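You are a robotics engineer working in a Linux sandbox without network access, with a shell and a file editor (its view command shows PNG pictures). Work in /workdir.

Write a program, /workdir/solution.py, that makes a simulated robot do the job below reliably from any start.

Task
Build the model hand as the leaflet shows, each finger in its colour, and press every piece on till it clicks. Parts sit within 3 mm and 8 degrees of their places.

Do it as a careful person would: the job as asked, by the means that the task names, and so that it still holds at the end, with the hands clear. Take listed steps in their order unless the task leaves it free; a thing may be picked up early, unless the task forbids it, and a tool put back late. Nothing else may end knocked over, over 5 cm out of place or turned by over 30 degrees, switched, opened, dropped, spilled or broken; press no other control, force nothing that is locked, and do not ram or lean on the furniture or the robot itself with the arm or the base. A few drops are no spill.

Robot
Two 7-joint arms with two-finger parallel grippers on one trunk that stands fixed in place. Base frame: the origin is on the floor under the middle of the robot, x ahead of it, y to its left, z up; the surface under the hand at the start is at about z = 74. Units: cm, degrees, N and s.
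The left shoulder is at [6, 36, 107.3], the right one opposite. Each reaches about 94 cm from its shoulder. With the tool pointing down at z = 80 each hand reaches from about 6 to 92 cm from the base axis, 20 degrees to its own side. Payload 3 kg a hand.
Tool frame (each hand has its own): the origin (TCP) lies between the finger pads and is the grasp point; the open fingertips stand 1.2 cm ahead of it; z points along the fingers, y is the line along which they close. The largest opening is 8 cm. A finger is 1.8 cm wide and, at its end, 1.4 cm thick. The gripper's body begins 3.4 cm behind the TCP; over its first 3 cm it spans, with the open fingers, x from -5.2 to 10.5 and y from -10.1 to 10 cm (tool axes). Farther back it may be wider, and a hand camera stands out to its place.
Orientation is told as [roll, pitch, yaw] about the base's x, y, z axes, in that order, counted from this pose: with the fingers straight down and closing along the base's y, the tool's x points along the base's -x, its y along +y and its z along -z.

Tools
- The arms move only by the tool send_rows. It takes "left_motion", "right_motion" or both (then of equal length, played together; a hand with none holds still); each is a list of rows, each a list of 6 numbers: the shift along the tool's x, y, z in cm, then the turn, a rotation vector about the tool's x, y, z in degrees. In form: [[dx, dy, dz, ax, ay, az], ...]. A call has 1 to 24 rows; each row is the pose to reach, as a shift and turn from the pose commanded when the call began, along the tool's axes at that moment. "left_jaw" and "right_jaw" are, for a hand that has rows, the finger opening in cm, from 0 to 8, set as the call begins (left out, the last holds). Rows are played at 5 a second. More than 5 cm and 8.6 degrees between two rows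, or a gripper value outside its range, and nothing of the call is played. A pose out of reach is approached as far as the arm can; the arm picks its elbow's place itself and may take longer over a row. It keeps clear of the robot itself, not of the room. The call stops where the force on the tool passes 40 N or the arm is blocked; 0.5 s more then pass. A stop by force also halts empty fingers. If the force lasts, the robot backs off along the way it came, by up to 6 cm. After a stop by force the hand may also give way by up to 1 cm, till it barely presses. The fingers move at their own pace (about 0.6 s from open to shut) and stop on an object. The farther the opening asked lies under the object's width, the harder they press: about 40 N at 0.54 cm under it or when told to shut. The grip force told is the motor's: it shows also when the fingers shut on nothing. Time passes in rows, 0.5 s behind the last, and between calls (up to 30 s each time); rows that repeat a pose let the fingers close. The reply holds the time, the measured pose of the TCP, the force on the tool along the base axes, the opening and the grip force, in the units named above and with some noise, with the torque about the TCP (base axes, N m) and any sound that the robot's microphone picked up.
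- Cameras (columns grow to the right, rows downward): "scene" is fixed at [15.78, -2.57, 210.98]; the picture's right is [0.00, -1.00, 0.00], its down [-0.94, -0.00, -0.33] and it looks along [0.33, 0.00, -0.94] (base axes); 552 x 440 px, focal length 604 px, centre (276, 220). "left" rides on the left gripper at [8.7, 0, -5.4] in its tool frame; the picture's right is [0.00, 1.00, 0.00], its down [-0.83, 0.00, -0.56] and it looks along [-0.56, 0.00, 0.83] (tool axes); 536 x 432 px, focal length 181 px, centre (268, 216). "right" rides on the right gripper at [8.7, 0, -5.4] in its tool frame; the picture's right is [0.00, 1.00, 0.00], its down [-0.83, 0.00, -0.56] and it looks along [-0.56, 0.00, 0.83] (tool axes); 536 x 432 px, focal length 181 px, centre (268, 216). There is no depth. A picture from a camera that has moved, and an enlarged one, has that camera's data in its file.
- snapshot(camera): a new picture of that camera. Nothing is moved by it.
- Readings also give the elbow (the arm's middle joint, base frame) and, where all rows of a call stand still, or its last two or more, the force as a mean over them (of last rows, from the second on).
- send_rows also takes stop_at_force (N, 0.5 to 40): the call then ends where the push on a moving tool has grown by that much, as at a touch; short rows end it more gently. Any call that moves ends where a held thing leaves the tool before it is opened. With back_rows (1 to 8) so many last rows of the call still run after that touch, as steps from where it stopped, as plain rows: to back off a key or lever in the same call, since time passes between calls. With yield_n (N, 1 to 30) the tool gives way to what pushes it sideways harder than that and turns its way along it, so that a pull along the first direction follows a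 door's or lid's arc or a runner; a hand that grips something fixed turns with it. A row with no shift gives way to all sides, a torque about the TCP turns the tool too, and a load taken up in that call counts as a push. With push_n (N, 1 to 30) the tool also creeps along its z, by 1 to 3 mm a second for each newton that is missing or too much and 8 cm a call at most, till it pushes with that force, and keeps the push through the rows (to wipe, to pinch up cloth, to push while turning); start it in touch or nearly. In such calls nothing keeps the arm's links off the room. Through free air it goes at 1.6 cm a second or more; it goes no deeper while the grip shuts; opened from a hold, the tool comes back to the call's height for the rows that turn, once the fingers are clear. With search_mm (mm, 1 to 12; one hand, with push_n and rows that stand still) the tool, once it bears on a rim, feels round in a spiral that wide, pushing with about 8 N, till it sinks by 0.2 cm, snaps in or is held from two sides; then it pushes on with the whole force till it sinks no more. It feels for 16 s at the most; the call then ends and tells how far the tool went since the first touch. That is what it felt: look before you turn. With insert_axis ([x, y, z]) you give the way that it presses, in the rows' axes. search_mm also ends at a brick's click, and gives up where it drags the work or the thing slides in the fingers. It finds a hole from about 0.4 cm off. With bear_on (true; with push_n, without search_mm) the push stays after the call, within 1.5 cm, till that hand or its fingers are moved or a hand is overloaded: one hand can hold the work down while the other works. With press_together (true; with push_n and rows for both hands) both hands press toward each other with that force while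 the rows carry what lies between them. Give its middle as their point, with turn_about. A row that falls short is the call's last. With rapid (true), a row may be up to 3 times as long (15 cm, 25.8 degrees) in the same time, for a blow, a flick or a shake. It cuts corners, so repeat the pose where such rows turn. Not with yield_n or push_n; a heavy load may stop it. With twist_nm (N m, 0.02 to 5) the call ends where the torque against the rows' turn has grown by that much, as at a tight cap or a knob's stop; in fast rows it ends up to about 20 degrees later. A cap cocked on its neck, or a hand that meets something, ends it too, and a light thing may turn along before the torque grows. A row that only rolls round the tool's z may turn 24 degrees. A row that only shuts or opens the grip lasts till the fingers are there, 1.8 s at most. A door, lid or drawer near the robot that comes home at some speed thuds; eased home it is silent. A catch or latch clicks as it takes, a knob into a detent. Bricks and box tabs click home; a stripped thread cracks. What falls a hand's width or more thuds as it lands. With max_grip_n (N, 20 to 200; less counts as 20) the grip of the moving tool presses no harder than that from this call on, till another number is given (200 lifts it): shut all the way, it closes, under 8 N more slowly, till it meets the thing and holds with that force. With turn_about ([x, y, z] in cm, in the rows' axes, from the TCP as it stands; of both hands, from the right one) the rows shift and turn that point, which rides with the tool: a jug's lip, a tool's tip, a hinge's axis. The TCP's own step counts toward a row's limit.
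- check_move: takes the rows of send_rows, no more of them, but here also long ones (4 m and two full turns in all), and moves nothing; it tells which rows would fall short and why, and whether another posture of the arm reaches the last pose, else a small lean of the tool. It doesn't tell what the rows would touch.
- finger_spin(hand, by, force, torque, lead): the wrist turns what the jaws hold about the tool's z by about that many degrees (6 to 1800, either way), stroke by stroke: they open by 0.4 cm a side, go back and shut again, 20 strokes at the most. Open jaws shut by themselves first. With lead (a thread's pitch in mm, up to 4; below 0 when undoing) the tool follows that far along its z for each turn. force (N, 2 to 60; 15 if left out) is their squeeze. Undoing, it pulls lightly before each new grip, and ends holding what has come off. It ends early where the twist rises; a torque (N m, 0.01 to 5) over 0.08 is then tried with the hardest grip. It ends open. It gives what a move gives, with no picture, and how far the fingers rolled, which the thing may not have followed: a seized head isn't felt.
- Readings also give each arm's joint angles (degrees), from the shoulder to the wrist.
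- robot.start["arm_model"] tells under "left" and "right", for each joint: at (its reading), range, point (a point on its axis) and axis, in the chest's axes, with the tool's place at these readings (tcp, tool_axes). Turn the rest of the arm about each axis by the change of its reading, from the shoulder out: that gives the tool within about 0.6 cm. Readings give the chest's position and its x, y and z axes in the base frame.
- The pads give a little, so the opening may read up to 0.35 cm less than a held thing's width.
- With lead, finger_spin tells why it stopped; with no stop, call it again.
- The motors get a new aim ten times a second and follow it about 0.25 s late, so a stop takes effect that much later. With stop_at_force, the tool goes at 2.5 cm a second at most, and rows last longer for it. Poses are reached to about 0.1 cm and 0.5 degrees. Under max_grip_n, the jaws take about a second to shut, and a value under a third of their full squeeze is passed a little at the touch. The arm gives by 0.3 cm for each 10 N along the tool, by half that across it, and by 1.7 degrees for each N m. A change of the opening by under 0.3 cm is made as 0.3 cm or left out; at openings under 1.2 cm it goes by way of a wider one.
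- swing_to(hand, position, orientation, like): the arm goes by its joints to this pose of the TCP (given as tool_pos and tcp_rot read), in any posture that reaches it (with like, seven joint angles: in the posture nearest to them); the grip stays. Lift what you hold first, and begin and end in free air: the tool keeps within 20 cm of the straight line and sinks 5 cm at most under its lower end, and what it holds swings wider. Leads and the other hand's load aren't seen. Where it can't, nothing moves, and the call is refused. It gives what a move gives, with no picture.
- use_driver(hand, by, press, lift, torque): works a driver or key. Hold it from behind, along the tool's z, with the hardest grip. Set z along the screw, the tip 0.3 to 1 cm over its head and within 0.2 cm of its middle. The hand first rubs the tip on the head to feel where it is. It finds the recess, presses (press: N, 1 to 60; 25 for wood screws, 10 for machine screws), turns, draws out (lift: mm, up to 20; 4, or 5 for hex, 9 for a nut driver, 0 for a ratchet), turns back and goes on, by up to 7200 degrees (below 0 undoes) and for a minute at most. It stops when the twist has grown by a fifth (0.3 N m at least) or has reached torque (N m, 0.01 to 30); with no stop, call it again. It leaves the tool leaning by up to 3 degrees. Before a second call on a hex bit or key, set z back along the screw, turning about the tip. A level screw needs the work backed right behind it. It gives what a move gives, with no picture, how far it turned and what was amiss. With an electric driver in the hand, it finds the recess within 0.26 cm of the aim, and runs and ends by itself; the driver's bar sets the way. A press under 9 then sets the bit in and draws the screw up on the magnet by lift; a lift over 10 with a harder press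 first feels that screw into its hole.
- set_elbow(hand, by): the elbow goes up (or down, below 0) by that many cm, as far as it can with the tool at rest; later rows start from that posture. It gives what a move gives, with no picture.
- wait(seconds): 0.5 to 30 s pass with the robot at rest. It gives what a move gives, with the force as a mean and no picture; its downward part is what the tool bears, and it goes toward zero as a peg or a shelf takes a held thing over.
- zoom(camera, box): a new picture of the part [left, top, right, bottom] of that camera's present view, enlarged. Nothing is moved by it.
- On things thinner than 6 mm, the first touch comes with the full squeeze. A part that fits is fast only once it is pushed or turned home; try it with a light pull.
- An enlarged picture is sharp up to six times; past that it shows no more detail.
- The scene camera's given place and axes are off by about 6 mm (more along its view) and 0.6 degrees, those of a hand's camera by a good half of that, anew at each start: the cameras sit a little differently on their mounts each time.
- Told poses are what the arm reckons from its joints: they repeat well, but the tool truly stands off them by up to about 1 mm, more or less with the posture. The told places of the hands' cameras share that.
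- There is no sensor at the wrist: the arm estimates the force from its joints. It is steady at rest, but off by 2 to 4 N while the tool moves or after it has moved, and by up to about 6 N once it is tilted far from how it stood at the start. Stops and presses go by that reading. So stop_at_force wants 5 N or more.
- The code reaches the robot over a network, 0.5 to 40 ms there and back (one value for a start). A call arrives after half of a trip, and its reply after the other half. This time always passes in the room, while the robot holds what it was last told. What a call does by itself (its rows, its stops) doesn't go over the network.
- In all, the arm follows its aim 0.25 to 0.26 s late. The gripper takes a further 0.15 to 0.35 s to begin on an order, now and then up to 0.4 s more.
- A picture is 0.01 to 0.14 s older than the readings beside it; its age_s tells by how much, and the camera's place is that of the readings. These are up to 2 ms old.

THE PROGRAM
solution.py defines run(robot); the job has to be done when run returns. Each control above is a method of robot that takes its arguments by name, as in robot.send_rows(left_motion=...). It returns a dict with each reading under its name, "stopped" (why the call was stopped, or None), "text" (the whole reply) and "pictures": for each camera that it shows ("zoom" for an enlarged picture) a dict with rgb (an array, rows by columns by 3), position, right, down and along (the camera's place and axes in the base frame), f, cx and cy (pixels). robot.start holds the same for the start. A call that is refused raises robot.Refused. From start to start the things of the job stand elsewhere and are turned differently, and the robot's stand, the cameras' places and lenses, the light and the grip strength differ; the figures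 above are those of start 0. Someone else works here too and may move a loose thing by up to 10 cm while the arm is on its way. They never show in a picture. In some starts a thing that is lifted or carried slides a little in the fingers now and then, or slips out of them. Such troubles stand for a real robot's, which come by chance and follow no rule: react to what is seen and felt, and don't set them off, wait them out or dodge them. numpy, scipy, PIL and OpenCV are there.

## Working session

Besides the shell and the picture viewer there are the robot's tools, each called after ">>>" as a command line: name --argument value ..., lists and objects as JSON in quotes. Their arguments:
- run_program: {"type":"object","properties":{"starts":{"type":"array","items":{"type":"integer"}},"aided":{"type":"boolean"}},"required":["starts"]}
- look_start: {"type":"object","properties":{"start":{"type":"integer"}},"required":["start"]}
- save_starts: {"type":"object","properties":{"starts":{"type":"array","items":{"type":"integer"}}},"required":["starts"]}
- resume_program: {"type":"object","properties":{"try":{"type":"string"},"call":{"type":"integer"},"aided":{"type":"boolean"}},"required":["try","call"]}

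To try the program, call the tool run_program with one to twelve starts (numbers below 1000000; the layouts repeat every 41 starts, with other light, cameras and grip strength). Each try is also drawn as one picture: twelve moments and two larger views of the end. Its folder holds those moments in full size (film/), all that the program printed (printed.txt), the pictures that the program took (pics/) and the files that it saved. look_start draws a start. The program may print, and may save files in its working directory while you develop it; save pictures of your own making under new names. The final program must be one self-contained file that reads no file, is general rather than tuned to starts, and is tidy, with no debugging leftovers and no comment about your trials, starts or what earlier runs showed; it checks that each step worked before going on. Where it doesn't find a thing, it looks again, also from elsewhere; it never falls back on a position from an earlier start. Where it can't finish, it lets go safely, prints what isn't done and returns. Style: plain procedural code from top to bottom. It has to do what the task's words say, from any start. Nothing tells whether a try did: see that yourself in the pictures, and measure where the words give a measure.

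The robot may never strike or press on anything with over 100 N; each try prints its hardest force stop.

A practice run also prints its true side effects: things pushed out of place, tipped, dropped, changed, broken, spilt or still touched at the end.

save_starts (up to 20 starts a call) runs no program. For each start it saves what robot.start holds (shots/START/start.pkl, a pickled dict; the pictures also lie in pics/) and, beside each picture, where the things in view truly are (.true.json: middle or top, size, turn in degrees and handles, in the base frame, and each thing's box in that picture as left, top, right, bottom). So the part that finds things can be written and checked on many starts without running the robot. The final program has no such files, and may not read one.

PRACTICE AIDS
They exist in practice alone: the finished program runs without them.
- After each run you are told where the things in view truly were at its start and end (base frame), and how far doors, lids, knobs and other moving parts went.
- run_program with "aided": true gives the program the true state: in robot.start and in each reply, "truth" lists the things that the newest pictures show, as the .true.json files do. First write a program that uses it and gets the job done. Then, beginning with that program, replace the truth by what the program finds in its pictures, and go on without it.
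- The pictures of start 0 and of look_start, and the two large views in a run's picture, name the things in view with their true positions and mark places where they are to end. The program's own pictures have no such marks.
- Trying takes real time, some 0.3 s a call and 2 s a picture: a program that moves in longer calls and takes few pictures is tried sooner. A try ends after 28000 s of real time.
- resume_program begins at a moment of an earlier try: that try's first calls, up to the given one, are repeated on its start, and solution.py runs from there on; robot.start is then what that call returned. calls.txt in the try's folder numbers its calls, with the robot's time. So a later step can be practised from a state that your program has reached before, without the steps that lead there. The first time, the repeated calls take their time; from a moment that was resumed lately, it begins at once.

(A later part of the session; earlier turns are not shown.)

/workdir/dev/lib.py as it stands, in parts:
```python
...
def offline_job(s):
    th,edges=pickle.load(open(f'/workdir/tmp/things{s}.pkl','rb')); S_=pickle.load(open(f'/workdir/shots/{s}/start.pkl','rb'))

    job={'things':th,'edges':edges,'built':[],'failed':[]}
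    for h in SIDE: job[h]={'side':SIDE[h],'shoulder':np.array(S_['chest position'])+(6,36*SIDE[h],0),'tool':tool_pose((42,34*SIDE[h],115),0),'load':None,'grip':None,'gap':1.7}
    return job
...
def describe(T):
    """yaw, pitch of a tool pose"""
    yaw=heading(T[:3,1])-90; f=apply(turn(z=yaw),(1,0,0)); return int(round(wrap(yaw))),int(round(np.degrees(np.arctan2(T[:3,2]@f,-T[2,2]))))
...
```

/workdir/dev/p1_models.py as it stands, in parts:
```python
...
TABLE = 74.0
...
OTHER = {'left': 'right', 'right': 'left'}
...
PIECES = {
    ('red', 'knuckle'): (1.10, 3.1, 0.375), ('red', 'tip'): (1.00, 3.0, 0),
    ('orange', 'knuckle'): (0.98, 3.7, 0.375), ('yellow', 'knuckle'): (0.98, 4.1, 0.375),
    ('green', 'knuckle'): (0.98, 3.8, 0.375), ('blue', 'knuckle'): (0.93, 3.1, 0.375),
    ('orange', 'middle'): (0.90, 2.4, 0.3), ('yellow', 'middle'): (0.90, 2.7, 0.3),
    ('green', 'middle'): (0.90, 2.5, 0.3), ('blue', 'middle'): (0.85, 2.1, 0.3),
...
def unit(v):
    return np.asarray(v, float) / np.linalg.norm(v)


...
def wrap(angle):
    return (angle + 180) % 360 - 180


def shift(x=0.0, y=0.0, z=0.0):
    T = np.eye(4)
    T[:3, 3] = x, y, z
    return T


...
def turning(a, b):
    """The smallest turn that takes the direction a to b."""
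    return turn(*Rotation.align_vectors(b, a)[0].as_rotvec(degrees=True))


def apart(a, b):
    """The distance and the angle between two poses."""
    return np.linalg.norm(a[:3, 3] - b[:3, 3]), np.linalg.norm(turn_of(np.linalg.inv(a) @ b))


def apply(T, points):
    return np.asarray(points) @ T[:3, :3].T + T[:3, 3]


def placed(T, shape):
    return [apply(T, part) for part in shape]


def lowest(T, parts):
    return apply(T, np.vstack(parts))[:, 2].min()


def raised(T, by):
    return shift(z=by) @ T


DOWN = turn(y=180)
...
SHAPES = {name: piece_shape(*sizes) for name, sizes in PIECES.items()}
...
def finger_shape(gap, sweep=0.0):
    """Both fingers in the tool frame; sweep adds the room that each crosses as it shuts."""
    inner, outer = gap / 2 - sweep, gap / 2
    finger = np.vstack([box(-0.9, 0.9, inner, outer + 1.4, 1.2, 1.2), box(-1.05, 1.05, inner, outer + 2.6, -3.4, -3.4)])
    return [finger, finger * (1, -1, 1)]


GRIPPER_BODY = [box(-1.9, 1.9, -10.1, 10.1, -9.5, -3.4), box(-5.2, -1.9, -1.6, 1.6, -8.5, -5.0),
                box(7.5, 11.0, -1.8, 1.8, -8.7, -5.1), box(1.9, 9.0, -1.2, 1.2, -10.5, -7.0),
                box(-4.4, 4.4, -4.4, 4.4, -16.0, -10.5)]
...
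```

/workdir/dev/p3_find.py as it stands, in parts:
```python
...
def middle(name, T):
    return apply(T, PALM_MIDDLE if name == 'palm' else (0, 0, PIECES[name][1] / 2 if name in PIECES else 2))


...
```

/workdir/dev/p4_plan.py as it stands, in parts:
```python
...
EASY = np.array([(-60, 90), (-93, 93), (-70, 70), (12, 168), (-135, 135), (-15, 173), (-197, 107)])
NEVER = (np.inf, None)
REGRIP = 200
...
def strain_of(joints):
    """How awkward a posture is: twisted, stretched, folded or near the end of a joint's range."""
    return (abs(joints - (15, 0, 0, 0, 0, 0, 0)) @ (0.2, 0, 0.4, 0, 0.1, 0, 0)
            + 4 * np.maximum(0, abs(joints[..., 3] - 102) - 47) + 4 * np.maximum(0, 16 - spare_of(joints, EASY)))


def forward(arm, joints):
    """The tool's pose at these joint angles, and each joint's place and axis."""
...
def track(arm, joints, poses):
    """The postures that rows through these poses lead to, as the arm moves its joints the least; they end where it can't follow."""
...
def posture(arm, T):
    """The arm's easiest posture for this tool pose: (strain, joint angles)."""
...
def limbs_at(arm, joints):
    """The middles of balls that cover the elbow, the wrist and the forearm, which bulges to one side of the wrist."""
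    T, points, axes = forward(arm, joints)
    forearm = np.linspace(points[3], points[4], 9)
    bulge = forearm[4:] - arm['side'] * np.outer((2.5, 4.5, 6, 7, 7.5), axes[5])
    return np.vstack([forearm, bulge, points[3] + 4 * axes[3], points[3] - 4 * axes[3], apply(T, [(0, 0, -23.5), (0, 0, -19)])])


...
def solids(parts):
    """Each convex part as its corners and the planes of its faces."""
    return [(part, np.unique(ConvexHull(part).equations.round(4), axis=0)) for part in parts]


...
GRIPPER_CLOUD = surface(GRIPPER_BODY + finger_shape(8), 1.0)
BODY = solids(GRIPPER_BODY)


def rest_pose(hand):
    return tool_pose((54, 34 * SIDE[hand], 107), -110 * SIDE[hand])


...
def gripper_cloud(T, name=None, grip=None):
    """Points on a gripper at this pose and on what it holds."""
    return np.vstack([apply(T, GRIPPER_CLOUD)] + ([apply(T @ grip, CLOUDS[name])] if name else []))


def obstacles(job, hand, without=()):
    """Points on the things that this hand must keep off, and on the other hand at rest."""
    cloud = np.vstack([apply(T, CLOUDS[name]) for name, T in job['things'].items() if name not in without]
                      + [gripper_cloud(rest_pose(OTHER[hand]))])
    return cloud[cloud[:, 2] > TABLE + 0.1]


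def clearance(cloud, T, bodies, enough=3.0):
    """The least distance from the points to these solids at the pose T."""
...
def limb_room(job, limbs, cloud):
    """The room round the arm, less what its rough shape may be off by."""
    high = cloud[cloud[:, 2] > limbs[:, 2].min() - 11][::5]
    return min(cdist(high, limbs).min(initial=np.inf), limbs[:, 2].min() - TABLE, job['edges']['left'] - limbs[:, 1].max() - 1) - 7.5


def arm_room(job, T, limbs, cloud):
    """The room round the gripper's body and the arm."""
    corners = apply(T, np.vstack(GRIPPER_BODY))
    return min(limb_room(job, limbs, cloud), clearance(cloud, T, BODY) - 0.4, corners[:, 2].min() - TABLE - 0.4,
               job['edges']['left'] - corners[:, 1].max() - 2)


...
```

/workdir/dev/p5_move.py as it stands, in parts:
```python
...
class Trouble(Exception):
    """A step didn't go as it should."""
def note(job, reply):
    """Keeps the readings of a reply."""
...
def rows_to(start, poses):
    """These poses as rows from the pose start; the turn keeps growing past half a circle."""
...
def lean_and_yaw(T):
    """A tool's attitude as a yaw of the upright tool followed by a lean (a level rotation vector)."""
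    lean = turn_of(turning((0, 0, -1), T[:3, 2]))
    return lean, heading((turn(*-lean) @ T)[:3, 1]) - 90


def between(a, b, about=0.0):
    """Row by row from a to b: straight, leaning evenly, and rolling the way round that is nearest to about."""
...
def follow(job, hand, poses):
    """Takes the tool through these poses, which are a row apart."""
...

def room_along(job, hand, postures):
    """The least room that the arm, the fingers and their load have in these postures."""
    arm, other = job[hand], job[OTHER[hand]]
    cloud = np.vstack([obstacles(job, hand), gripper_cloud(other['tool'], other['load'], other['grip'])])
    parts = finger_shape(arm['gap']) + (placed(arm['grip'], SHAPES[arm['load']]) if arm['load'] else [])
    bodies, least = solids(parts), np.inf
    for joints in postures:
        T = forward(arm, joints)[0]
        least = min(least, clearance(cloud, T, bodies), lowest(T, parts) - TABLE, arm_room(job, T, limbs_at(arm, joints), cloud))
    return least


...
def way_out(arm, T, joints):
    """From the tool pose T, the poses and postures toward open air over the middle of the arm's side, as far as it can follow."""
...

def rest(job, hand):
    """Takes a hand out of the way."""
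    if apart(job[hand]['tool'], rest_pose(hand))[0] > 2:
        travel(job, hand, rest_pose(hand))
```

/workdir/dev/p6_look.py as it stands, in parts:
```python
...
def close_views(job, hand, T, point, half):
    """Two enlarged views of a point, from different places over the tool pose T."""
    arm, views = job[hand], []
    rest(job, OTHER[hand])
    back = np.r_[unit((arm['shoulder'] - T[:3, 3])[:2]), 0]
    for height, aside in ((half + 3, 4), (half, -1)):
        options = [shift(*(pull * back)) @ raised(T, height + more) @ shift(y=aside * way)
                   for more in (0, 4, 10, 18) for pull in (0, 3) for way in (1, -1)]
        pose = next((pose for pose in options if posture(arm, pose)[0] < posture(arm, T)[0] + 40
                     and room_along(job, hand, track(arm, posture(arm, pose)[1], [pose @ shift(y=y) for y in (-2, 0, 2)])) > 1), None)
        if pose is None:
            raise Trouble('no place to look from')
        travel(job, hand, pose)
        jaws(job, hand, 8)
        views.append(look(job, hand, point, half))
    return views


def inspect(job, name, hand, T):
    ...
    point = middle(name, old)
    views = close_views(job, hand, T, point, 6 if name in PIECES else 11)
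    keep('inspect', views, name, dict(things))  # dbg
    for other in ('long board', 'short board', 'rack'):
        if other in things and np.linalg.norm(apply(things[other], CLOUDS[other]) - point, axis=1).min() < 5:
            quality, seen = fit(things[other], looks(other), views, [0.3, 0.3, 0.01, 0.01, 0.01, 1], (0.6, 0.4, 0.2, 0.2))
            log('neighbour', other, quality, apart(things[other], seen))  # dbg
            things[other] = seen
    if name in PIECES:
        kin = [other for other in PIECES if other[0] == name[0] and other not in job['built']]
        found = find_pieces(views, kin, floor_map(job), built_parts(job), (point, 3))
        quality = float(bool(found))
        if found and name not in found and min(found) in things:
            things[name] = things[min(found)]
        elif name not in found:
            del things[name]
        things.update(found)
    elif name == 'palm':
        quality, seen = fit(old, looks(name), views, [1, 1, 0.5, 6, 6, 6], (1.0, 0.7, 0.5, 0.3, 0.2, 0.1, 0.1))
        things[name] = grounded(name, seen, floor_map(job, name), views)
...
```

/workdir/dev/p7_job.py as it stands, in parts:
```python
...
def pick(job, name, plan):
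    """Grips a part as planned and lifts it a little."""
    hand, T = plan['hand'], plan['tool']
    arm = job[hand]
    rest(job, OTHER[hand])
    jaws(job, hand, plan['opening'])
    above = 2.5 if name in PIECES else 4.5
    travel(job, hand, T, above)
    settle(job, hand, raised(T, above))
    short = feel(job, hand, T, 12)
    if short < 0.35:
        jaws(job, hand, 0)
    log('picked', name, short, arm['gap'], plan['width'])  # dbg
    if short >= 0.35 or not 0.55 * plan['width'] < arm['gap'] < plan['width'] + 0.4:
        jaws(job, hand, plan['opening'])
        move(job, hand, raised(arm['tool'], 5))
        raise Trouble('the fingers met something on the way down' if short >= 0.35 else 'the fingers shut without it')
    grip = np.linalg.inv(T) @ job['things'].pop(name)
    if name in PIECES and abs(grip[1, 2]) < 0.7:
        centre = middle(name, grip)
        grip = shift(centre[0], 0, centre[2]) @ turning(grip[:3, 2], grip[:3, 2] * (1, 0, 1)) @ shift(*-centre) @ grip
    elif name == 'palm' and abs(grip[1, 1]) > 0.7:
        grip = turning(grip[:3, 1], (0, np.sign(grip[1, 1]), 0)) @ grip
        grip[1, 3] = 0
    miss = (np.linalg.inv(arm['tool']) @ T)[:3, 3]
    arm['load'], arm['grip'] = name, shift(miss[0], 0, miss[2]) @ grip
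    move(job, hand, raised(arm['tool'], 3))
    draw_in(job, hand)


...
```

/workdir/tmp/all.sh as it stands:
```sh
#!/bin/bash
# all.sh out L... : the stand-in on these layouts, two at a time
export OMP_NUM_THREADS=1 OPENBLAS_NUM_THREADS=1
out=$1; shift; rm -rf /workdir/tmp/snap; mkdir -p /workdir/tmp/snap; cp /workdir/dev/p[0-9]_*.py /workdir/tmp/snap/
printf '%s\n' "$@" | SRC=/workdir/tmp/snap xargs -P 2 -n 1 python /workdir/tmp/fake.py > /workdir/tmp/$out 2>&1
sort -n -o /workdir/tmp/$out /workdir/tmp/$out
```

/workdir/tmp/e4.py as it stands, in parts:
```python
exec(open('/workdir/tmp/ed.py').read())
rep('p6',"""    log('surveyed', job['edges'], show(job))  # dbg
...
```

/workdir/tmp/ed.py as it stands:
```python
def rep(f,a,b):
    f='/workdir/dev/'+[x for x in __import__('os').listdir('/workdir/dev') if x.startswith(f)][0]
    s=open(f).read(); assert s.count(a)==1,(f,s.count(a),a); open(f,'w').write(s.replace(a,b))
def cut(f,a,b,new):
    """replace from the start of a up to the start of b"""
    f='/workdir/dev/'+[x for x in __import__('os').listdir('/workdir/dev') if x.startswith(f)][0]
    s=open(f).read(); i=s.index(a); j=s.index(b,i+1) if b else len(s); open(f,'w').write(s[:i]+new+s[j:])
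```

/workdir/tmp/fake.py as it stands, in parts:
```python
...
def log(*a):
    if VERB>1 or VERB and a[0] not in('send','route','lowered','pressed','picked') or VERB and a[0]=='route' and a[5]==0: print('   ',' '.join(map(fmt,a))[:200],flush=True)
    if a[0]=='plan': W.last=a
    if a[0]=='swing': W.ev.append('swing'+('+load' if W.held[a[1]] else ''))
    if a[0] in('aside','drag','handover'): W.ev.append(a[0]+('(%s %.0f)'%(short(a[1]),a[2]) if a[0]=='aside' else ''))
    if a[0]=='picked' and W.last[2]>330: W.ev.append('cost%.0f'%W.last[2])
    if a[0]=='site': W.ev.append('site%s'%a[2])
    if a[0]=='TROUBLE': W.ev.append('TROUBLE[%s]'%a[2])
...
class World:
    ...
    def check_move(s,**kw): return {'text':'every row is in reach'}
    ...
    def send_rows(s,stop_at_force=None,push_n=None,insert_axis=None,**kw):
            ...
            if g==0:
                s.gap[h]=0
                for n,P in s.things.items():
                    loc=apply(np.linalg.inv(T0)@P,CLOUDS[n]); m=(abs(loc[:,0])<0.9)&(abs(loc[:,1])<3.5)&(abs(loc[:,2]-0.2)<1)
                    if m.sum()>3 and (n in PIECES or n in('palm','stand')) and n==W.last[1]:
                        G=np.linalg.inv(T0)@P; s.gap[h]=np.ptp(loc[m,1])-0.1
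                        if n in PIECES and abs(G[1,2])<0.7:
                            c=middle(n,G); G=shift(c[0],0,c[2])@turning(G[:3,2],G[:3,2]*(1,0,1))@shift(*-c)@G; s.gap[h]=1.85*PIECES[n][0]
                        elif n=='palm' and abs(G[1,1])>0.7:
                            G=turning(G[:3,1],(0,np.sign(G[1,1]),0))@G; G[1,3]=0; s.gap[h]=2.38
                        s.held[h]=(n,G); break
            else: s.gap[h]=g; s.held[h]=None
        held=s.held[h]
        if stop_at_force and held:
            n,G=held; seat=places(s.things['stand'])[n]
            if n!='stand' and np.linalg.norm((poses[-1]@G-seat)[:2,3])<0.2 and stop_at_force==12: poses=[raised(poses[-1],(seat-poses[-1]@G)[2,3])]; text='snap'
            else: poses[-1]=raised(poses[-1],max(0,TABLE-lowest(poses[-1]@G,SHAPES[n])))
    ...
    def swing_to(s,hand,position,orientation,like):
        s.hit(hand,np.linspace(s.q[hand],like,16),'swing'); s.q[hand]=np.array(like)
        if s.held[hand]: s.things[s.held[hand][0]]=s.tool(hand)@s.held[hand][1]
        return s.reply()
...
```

```bash
cd /workdir && cat > tmp/t14.py <<'EOF'
exec(open('/workdir/dev/lib.py').read())
for L,h in ((2,'left'),(20,'right'),(18,'left'),(27,'left')):
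    job=pickle.load(open(f'/workdir/tmp/trouble{L}.pkl','rb')); arm=job[h]
    print(L,h,arm['tool'][:3,3],describe(arm['tool']),arm['joints'].round(),'strain',strain_of(arm['joints']).round(),'easiest',posture(arm,arm['tool']),'room',room_along(job,h,[arm['joints']]), 'limb',limb_room(job,limbs_at(arm,arm['joints']),obstacles(job,h)))
    for T,q in way_out(arm,arm['tool'],arm['joints']): print('   ',T[:3,3],q.round(),round(room_along(job,h,[q]),1))
EOF
python tmp/t14.py | sed -E 's/ +/ /g; s/np.float64//g'; grep -h -i -m3 elbow runs/0*/printed.txt | head
```

```text
2 left [ 45.13 -9.67 100. ] (-150, 55) [-22. 62. 77. 101. -6. 71. -98.] strain 129.0 easiest ((9.583224542781505), array([ 31.37, 27.15, 4.16, 97.61, 46.44, 86.76, -131. ])) room 2.6 limb 4.015126871930271
 [ 45.13 -9.67 104. ] [-23. 60. 79. 99. -4. 74. -96.] 2.6
 [ 44.01 -8.36 106.67] [-27. 58. 83. 102. -3. 75. -95.] 2.5
 [ 42.9 -7.06 109.33] [-31. 56. 87. 105. -1. 76. -94.] 1.1
 [ 41.78 -5.76 112. ] [-35. 54. 90. 107. 1. 77. -92.] -0.2
20 right [ 40.89 7.76 101.39] (162, 68) [ -19. 58. 71. 99. 9. 85. -111.] strain 104.0 easiest ((9.967876824645359), array([ 28.85, 30.01, 6.27, 95.45, 46.91, 102.91, -137. ])) room 2.2358976585939194 limb 15.226276446042455
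 [ 40.89 7.76 104. ] [ -20. 57. 73. 98. 10. 87. -109.] 2.6
 [ 40.69 7.51 106.67] [ -21. 55. 75. 98. 12. 88. -108.] 2.6
 [ 40.49 7.25 109.33] [ -23. 53. 77. 98. 13. 90. -106.] 2.6
 [ 40.29 7. 112. ] [ -24. 52. 79. 97. 15. 91. -105.] 2.6
18 left [ 47.27 13.56 100. ] (42, 20) [101. -22. -65. 140. -49. 57. 110.] strain 156.0 easiest ((12.90321028162663), array([ 9.34, -10.38, 23.88, 142.76, -22.19, 43.71, 91. ])) room -0.912686246890658 limb -0.912686246890658
 [ 47.27 13.56 104. ] [ 98. -26. -60. 137. -48. 64. 108.] -2.9
 [ 47.57 13.4 106.67] [ 98. -28. -57. 135. -47. 68. 107.] -3.4
 [ 47.88 13.23 109.33] [ 98. -29. -56. 132. -46. 72. 106.] -3.7
 [ 48.18 13.06 112. ] [ 98. -29. -54. 128. -45. 75. 104.] -3.7
27 left [63.88 13.78 85.32] (156, -35) [ 35. 33. -26. 123. -61. -20. -121.] strain 106.0 easiest ((20.52236259495018), array([ 40.17, 31.16, -11.32, 114.97, 109.61, 1.16, 79. ])) room 2.6 limb 14.486877098017814
left_elbow: [15.88, 33.2, 138.28]
right_elbow: [15.09, -34.29, 138.6]
left_elbow: [15.88, 33.2, 138.28]
left_elbow: [8.1, 36.61, 139.92]
right_elbow: [12.91, -32.92, 139.09]
left_elbow: [-2.11, 37.22, 138.9]
right_elbow: [27.82, -25.81, 129.38]
left_elbow: [-2.11, 37.22, 138.9]
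```

```bash
cd /workdir && cat > tmp/t15.py <<'EOF'
exec(open('/workdir/dev/lib.py').read())
job=offline_job(1)
for q in ((5,-5,0,125,0,60,0),(5,0,0,120,0,60,0),(5,10,0,135,0,35,0),(5,14,0,133,0,33,0),(5,18,0,130,0,32,0)):
    T=forward(job['left'],np.array(q,float))[0]; print(q,T[:3,3],T[:3,2])
print(posture(job['left'],rest_pose('left')))
EOF
python tmp/t15.py
```

```text
(5, -5, 0, 125, 0, 60, 0) [ 57.45  31.49 106.75] [-0. -0. -1.]
(5, 0, 0, 120, 0, 60, 0) [ 60.22  31.25 106.15] [ 0. -0. -1.]
(5, 10, 0, 135, 0, 35, 0) [57.   31.53 89.57] [-0. -0. -1.]
(5, 14, 0, 133, 0, 33, 0) [58.08 31.43 87.56] [-0. -0. -1.]
(5, 18, 0, 130, 0, 32, 0) [59.55 31.3  85.92] [-0. -0. -1.]
(np.float64(3.284929446169036), array([   6.08,  -11.29,   -3.55,  131.52,   -0.8 ,   59.76, -107.  ]))
```

```bash
cd /workdir && cat > tmp/e5.py <<'EOF'
exec(open('/workdir/tmp/ed.py').read())
cut('p5',"def room_along(","def rest(job",'''def rooms_along(job, hand, postures):
    """The room that the arm, the fingers and their load have in each of these postures."""
    arm, other = job[hand], job[OTHER[hand]]
    cloud = np.vstack([obstacles(job, hand), gripper_cloud(other['tool'], other['load'], other['grip']),
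                       *(limbs_at(other, other['joints'])[:, None] + BALL)])
    parts = finger_shape(arm['gap']) + (placed(arm['grip'], SHAPES[arm['load']]) if arm['load'] else [])
    bodies, tools = solids(parts), [forward(arm, joints)[0] for joints in postures]
    return np.array([min(clearance(cloud, T, bodies), lowest(T, parts) - TABLE, arm_room(job, T, limbs_at(arm, joints), cloud))
                     for T, joints in zip(tools, postures)])


def route(job, hand, goal, above, slack):
    """Legs of rows to so far above the goal: up, across as low as there is room, and down.
    None if the arm can't go that way, or would arrive with more than this slack of strain over the least."""
    arm, end, cloud = job[hand], raised(goal, above), obstacles(job, hand)
    start, most = arm['tool'], posture(arm, goal)[0] + slack
    short = wrap(lean_and_yaw(goal)[1] - lean_and_yaw(start)[1])
    for roll in (short, short - np.copysign(360, short)):
        ways = [(0, None)]
        for height in np.arange(min(start[2, 3], end[2, 3]), 125, 2.5):
            a, b = (raised(T, max(0, height - T[2, 3])) for T in (start, end))
            up, across, down = between(start, a), between(a, b, roll), between(b, end)
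            postures = track(arm, arm['joints'], up + across + down + [goal])
            if (len(postures) > len(up + across + down) and strain_of(postures[-1]) < most
                    and all(limb_room(job, limbs_at(arm, joints), cloud) > -0.6 for joints in postures[len(up + across):])):
                room = rooms_along(job, hand, postures[len(up) - 1:len(up + across)]).min()
                ways.append((min(2, round(room, 1)), (up, across, down)))
            if ways[-1][0] == 2:
                break
        room, legs = max(ways, key=lambda way: way[0])
        log('route', hand, 'roll', round(roll), 'room', room, 'z', legs and round(legs[1][0][2, 3]), len(ways), postures and postures[-1].round().astype(int) if room < 2 else 'ok')  # dbg
        if legs:
            legs = [leg for leg, origin in zip(legs, [start, legs[0][-1], legs[1][-1]]) if len(leg) > 1 or max(apart(origin, leg[0])) > 0.01]
            path = [T for leg in legs for T in leg] + [goal]
            marks = path[::-(len(path) // 24 + 1)][::-1]
            text = job['robot'].check_move(**{hand + '_motion': rows_to(start, marks)})['text']
            if 'every row is in reach' in text:
                return legs
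            log('check_move', text)  # dbg
    return None


def way_home(job, hand, T, joints, home):
    """From the tool pose T in this posture to a home posture, by rows as far as is good and then by the joints:
    (room, the poses from T on, the postures at which the joints take over and end)."""
    arm, home = job[hand], np.r_[home, np.clip(joints[6], *EASY[6])]
    best = -np.inf, None, None
    for rise in (6, 14, 22):
        up = between(T, raised(T, rise))
        poses = [T] + up + between(up[-1], forward(arm, home)[0])
        postures = [joints] + track(arm, joints, poses[1:])
        rooms = rooms_along(job, hand, postures)
        rooms[:len(up)] += np.maximum(0, 2 - rooms[0])
        for k in range(len(postures) - 1, -1, -2):
            room = min(1.5, rooms[:k + 1].min())
            if room > best[0]:
                room = min(room, rooms_along(job, hand, np.linspace(postures[k], home, 12)[1:]).min())
                best = max(best, (room, poses[:k + 1], [postures[k], home]), key=lambda way: way[0])
    return best


def swing(job, hand, goal, above):
    """Goes by way of a home posture into the posture that suits the goal. Gives the leg of rows that remains, or None if there is no room."""
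    arm, descent = job[hand], between(goal, raised(goal, above))
    joints = posture(arm, goal)[1]
    arrival = [] if joints is None else track(arm, joints, descent)
    for home, least in itertools.product(HOMES, (1.4, -0.5)) if len(arrival) == len(descent) else ():
        leaving, coming = way_home(job, hand, arm['tool'], arm['joints'], home), way_home(job, hand, descent[-1], arrival[-1], home)
        log('swing' if min(leaving[0], coming[0]) > least else 'no swing', hand, home, leaving[0], coming[0], len(leaving[1]), len(coming[1]), [q.round().astype(int) for q in leaving[2] + coming[2][::-1]])  # dbg
        if min(leaving[0], coming[0]) > least:
            follow(job, hand, leaving[1])
            for joints in leaving[2][1:] + coming[2][::-1]:
                T = forward(arm, joints)[0]
                attitude = Rotation.from_matrix((T @ DOWN)[:3, :3]).as_euler('xyz', degrees=True)
                note(job, job['robot'].swing_to(hand=hand, position=T[:3, 3].tolist(), orientation=attitude.tolist(), like=joints.tolist()))
            return [coming[1][::-1]]
    return None


def travel(job, hand, goal, above=0.0):
    """Takes the tool clear of everything to so far above the goal; where rows won't do, the arm changes its posture on the way."""
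    for slack in (80 if job[hand]['load'] else 50, np.inf):
        legs = route(job, hand, goal, above, slack)
        if legs is None:
            legs = swing(job, hand, goal, above)
        if legs is not None:
            for leg in legs:
                follow(job, hand, leg)
            return
    raise Trouble(f'no way there for the {hand} hand')


def draw_in(job, hand):
    """Brings a hand that is far out toward its shoulder, as low over the table as there is room."""
    arm = job[hand]
    span = (arm['shoulder'] - arm['tool'][:3, 3]) * (1, 1, 0)
    beyond = np.linalg.norm(span) - 64
    for height in (0, 3, 6) if beyond > 4 else ():
        start = raised(arm['tool'], height)
        up, across = between(arm['tool'], start), between(start, shift(*(beyond * unit(span))) @ start)
        postures = track(arm, arm['joints'], up + across)[len(up):]
        count = np.argmin([strain_of(joints) - 4 * k for k, joints in enumerate(postures)] or [0]) + 1
        if postures and rooms_along(job, hand, postures[:count]).min() > 0.8:
            follow(job, hand, up + across[:count])
            return


''')
rep('p5',"for home, least in itertools.product(HOMES, (1.4, -0.5))","for least, home in itertools.product((1.4, -0.5), HOMES)")
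rep('p4',"NEVER = (np.inf, None)","""# Postures, all but the last joint, with the tool upright over the arm's own side of the table: low and high.
HOMES = [(5, 10, 0, 135, 0, 35), (5, -10, 0, 130, 0, 60)]
NEVER = (np.inf, None)""")
rep('p4',"BODY = solids(GRIPPER_BODY)","BODY = solids(GRIPPER_BODY)\nBALL = 6 * Rotation.create_group('I').apply(unit((1, 2, 3)))")
rep('p6',"room_along(job, hand, track(arm, posture(arm, pose)[1], [pose @ shift(y=y) for y in (-2, 0, 2)])) > 1","rooms_along(job, hand, track(arm, posture(arm, pose)[1], [pose @ shift(y=y) for y in (-2, 0, 2)])).min(initial=9) > 1")
EOF
python tmp/e5.py; sed -i "s/    if a\[0\]=='swing': W.ev.append('swing'+('+load' if W.held\[a\[1\]\] else ''))/    if a[0]=='swing': W.ev.append('sw'+('L' if W.held[a[1]] else '')+('' if a[2]==HOMES[0] else '^')+('' if min(a[3:5])>1.4 else '%.1f'%min(a[3:5])))/" tmp/fake.py; tmp/all.sh all2.txt 2 18 20 27 36 7 12 13 40 30; sed -E 's/aside\([a-z]+ /as(/g; s/stand:site//; s/ +/ /g' tmp/all2.txt | cut -c1-700
```

```text
2 built 15 56s | [ 48. -10.] | palm:handover | rt:sw,as(47) | yk:sw | gk:as(69) | om:cost343,as(57)
7 built 15 73s | [39. 0.] | palm:handover | rt:as(67),swL | gm:as(32) | ot:as(76) | bt:as(38)
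12 built 15 38s | [48. 0.] | palm:drag,handover | rt:as(68),swL | ok:sw | yk:sw,as(29) | ot:sw
13 built 15 42s | [46. -6.] | palm:as(46) | rt:as(53),swL | bk:sw,swL | om:sw,swL | bm:cost390 | gt:sw | bt:sw
18 built 11 67s | [48. 0.] | rk:as(79),sw,swL,sw | rt:as(54),sw | yk:sw,TROUBLE[the right hand didn't get there: out of reach],sw | om:sw,as(63) | ym:as(24) | bm:as(22) | GAVE UP | sw | as(inf) | TROUBLE[there is no free spot to lay it on] | as(inf) | TROUBLE[there is no free spot to lay it on] | as(inf) | TROUBLE[there is no free spot to lay it on]
20 built 15 72s | [39. 8.] | palm:handover | rk:as(73) | rt:as(62) | bk:swL | ot:as(92),swL | bt:sw,as(38)
27 built 15 49s | [48. -4.] | palm:drag,handover | rk:as(53),swL | rt:as(50),swL,swL | yt:as(32) | bt:HIT arms -0.3 close_views/travel/follow,as(34)
30 built 15 58s | [ 39. -10.] | rk:HIT body -0.1 palm pick/travel/follow | ok:sw,as(34) | bk:cost416 | ym:sw | ot:sw^ | yt:sw
36 built 15 95s | [ 48. -10.] | palm:cost452,as(130),sw | rk:as(96),sw,swL | rt:sw | ok:TROUBLE[no place to look from],TROUBLE[no way there for the left hand] | yk:sw | gk:as(58) | om:cost364,as(79),sw | ym:as(44) | gm:sw,cost369,as(44),HIT table -0.1 put_down/let_go/jaws | yt:sw | gt:as(59),HIT arms -0.6 put_down/travel/follow | bt:sw
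40 built 15 56s | [39. 0.] | palm:handover | rt:as(41),swL | yk:sw | om:sw,swL | ym:sw | ot:as(65) | bt:as(24)
```

```bash
cd /workdir && cat > tmp/e6.py <<'EOF'
exec(open('/workdir/tmp/ed.py').read())
rep('p7',"""    if name in PIECES and abs(grip[1, 2]) < 0.7:
        centre = middle(name, grip)
        grip = shift(centre[0], 0, centre[2]) @ turning(grip[:3, 2], grip[:3, 2] * (1, 0, 1)) @ shift(*-centre) @ grip
""","""    if name in PIECES:
        centre, squared = middle(name, grip), grip[:3, 2] * ((1, 0, 1) if abs(grip[1, 2]) < 0.7 else (0, 1, 0))
        grip = shift(centre[0], 0, centre[2]) @ turning(grip[:3, 2], squared) @ shift(*-centre) @ grip
""")
s=open('/workdir/tmp/fake.py').read()
s=s.replace("""                        elif n=='palm' and abs""","""                        elif n in PIECES:
                            c=middle(n,G); G=shift(c[0],0,c[2])@turning(G[:3,2],G[:3,2]*(0,1,0))@shift(*-c)@G
                        elif n=='palm' and abs""")
open('/workdir/tmp/fake.py','w').write(s)
EOF
python tmp/e6.py; export OMP_NUM_THREADS=1 OPENBLAS_NUM_THREADS=1; show() { STOP=$2 V=$3 timeout 280 python tmp/fake.py $1 | sed -E 's/ +/ /g; s/\[ /[/g' > tmp/v$1.txt; }; (show 18 6 2; show 0 3 1 ) & (show 36 5 1; show 26 6 1); wait; for L in 18 0 36 26; do echo "== $L"; grep -m2 -B5 -A1 TROUBLE tmp/v$L.txt | cut -c1-200; done
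```

```text
== 18
 route right roll 360 room 0 z None 1 [76 -56 -46 126 -53 87 -203]
 swing right (5 10 0 135 0 35) 1.50 1.50 13 18 ([23 11 -18 135 6 35 64] [5 10 0 135 0 35 68] [5 10 0 135 0 35 -68] [57 16 -51 134 21 37 -83])
 send right 14 {} [57.02 -31.53 89.57] off [0. 0.] 8.00 [23 11 -18 135 6 35 64] 
 send right 19 {} [50.6 -36.81 84.59] off [3. 0.] 8.00 [38 14 -24 151 65 -4 -37] 
yellow knuckle: the right hand didn't get there: out of reach
 TROUBLE (yellow knuckle) the right hand didn't get there: out of reach
follow:1079 < travel:1192 < close_views:1343 < inspect:125 < fetch:1459 < add_part:1650 < do_step:1676
--
 send left 9 {} [54. 34. 107.] off [0. 0.] 8.00 [-18 -12 19 132 5 60 -111] 
 route right roll -70 room 2 z 99 3 ok
 send right 2 {} [47.48 -0. 98.72] off [0. 0.] 3.11 [37 44 -12 74 36 124 -154] 
 send right 20 {} [54. -34. 107.] off [0. 0.] 3.11 [38 -14 -34 131 -9 60 -101] 
The model hand is built.
18 built 5 36s | stand:site[48. 0.] | rk:aside(rk 79),sw,swL,sw | rt:aside(rt 54),sw | yk:sw,TROUBLE[the right hand didn't get there: out of reach],sw
== 0
 plan palm 205.10 (right (160 0) 3.67)
 handover 40 ([50.68 -16.57 101.15] ([-0. -0. 0.] -230.00) ([-51.62 73.72 0. ] -55.00))
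 taken 2.38
 plan (red knuckle) 57.45 (left (147 20) 3.60)
red knuckle: no place to look from
 TROUBLE (red knuckle) no place to look from
close_views:1342 < inspect:125 < fetch:1459 < add_part:1650 < do_step:1676
 plan (red knuckle) 207.45 (left (147 20) 3.60)
 route right roll -70 room 0 z None 1 [-58 -21 56 131 20 63 -123]
 route right roll 290 room 0 z None 1 [-44 -12 48 116 9 41 -200]
 swing right (5 10 0 135 0 35) 1.50 1.50 12 9 ([-45 16 49 134 -20 37 -129] [5 10 0 135 0 35 -143] [5 10 0 135 0 35 -107] [7 10 -2 135 1 35 -107])
red knuckle: no place to look from
 TROUBLE (red knuckle) no place to look from
close_views:1342 < inspect:125 < fetch:1459 < add_part:1650 < do_step:1676
== 36
 swing right (5 10 0 135 0 35) 1.50 1.50 10 15 ([28 11 -22 135 7 35 -145] [5 10 0 135 0 35 -140] [5 10 0 135 0 35 -98] [-16 11 20 135 -6 35 -94])
 route right roll -163 room 0 z None 1 [-21 -45 85 169 43 -23 24]
 plan (orange knuckle) 13.19 (left (71 -35) 3.36)
 route right roll 104 room 0 z None 1 [4 -21 43 161 -122 34 -202]
orange knuckle: no place to look from
 TROUBLE (orange knuckle) no place to look from
close_views:1342 < inspect:125 < fetch:1459 < add_part:1650 < do_step:1676
--
 no swing left (5 10 0 135 0 35) 1.50 -16.80 14 5 ([61 18 -55 134 24 38 12] [5 10 0 135 0 35 30] [5 10 0 135 0 35 -122] [75 -64 -41 142 -52 81 -129])
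 no swing left (5 -10 0 130 0 60) 1.50 -17.40 10 5 ([58 -2 -56 129 13 57 36] [5 -10 0 130 0 60 30] [5 -10 0 130 0 60 -122] [75 -64 -41 142 -52 81 -129])
 no swing left (5 10 0 135 0 35) 1.50 -16.80 14 5 ([61 18 -55 134 24 38 12] [5 10 0 135 0 35 30] [5 10 0 135 0 35 -122] [75 -64 -41 142 -52 81 -129])
 no swing left (5 -10 0 130 0 60) 1.50 -17.40 10 5 ([58 -2 -56 129 13 57 36] [5 -10 0 130 0 60 30] [5 -10 0 130 0 60 -122] [75 -64 -41 142 -52 81 -129])
orange knuckle: no way there for the left hand
 TROUBLE (orange knuckle) no way there for the left hand
travel:1194 < survey:121 < do_step:1670
== 26
 no swing left (5 10 0 135 0 35) 1.50 -3.56 9 1 ([3 10 2 135 -1 35 3] [5 10 0 135 0 35 3] [5 10 0 135 0 35 -110] [47 -27 -33 158 -66 24 -110])
 no swing left (5 -10 0 130 0 60) 1.50 -4.23 6 1 ([3 -10 2 130 0 60 3] [5 -10 0 130 0 60 3] [5 -10 0 130 0 60 -110] [47 -27 -33 158 -66 24 -110])
 no swing left (5 10 0 135 0 35) 1.50 -3.56 9 1 ([3 10 2 135 -1 35 3] [5 10 0 135 0 35 3] [5 10 0 135 0 35 -110] [47 -27 -33 158 -66 24 -110])
 no swing left (5 -10 0 130 0 60) 1.50 -4.23 6 1 ([3 -10 2 130 0 60 3] [5 -10 0 130 0 60 3] [5 -10 0 130 0 60 -110] [47 -27 -33 158 -66 24 -110])
stand: no way there for the left hand
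 TROUBLE stand no way there for the left hand
travel:1194 < survey:121 < do_step:1670
--
 no swing left (5 10 0 135 0 35) 1.50 -18.05 9 5 ([3 10 2 135 -1 35 3] [5 10 0 135 0 35 3] [5 10 0 135 0 35 -122] [75 -64 -41 142 -52 81 -129])
 no swing left (5 -10 0 130 0 60) 1.50 -18.65 6 5 ([3 -10 2 130 0 60 3] [5 -10 0 130 0 60 3] [5 -10 0 130 0 60 -122] [75 -64 -41 142 -52 81 -129])
 no swing left (5 10 0 135 0 35) 1.50 -18.05 9 5 ([3 10 2 135 -1 35 3] [5 10 0 135 0 35 3] [5 10 0 135 0 35 -122] [75 -64 -41 142 -52 81 -129])
 no swing left (5 -10 0 130 0 60) 1.50 -18.65 6 5 ([3 -10 2 130 0 60 3] [5 -10 0 130 0 60 3] [5 -10 0 130 0 60 -122] [75 -64 -41 142 -52 81 -129])
stand: no way there for the left hand
 TROUBLE stand no way there for the left hand
travel:1194 < survey:121 < do_step:1670
```

```bash
cd /workdir && cat > tmp/t16.py <<'EOF'
exec(open('/workdir/dev/lib.py').read())
for L,name in ((0,('red','knuckle')),(36,('orange','knuckle'))):
    job=pickle.load(open(f'/workdir/tmp/trouble{L}.pkl','rb')); plan=job['failed'][-1] if job['failed'] else job['trying'][0]; hand,T=plan['hand'],plan['tool']; arm=job[hand]
    print(L,T[:3,3],describe(T),posture(arm,T),job['edges'],job['site'][:2,3])
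    back = np.r_[unit((arm['shoulder'] - T[:3, 3])[:2]), 0]
    for height, aside in ((9, 4), (6, -1)):
        for pose in [shift(*(pull * back)) @ raised(T, height + more) @ shift(y=aside * way) for more in (0, 4) for pull in (0,) for way in (1, -1)]:
            s,q=posture(arm,pose); print('  ',pose[:3,3],s,q is not None and (q.round(),rooms_along(job,hand,[q]),limb_room(job,limbs_at(arm,q),obstacles(job,hand))))
EOF
python tmp/t16.py | sed -E 's/ +/ /g; s/np.float64//g; s/array//g'
```

```text
0 [62.31 34.26 75.59] (147, 20) ((30.456397917599674), ([ -27.66, 47.89, 34.38, 105.1 , -41.71, 60. , -182. ])) {'near': (21.5), 'left': (57.75), 'right': (-61.75)} [48. -2.]
 [60.13 30.91 84.59] 33.78803183212462 (([ -32., 36., 42., 112., -35., 65., -182.]), ([2.04]), (2.0355810920162725))
 [64.49 37.62 84.59] 43.488986418793225 (([ -45., 50., 55., 101., -50., 76., -182.]), ([-4.28]), (-4.281870315800333))
 [60.13 30.91 88.59] 38.00556066783389 (([ -38., 34., 50., 112., -35., 70., -182.]), ([1.16]), (1.1601506241633288))
 [64.49 37.62 88.59] 54.100780079509974 (([ -44., 44., 55., 102., -44., 77., -185.]), ([-2.98]), (-2.981604693134223))
 [62.86 35.1 81.59] 36.7236286175114 (([ -37., 45., 45., 105., -44., 68., -182.]), ([-1.36]), (-1.36058183810745))
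 [61.77 33.42 81.59] 34.307496518364076 (([ -33., 42., 42., 108., -40., 65., -182.]), ([0.27]), (0.27452799311195264))
 [62.86 35.1 85.59] 40.31037536766592 (([ -41., 44., 52., 106., -44., 73., -182.]), ([-2.14]), (-2.1382785418848016))
 [61.77 33.42 85.59] 38.09874815316379 (([ -38., 40., 49., 108., -40., 70., -182.]), ([-0.57]), (-0.5667777369010807))
36 [55.84 30.92 75.65] (71, -35) ((9.185783746252909), ([ -4.24, 34.13, 2.19, 122.37, 44.6 , 47.32, 31. ])) {'near': 21.5, 'left': 53.25, 'right': -67.5} [ 48. -10.]
 [52.06 32.22 84.65] 8.57333740125593 (([ -2., 17., -2., 133., 42., 54., 34.]), ([-0.21]), (-0.21268297990224738))
 [59.62 29.61 84.65] 7.729132503440854 (([ -0., 26., -2., 118., 41., 57., 40.]), ([2.39]), (2.392012114676831))
 [52.06 32.22 88.65] 9.484553359616694 (([ 2., 12., -7., 133., 40., 58., 37.]), ([-0.21]), (-0.21395918769222533))
 [59.62 29.61 88.65] 7.551393834776276 (([ -1., 22., -1., 119., 39., 60., 43.]), ([2.39]), (2.3920306696912235))
 [56.79 30.59 81.65] 9.294674565694212 (([ 4., 27., -6., 123., 45., 55., 34.]), ([1.41]), (1.4147238121144596))
 [54.89 31.24 81.65] 8.014627827467404 (([ -2., 25., -1., 127., 43., 52., 34.]), ([0.76]), (0.7643118139829426))
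 [56.79 30.59 85.65] 9.593355361880338 (([ 5., 22., -8., 124., 43., 58., 37.]), ([1.41]), (1.4143004726430846))
 [54.89 31.24 85.65] 8.254297129695317 (([ -1., 19., -2., 128., 41., 56., 37.]), ([0.76]), (0.7640443212489814))
```

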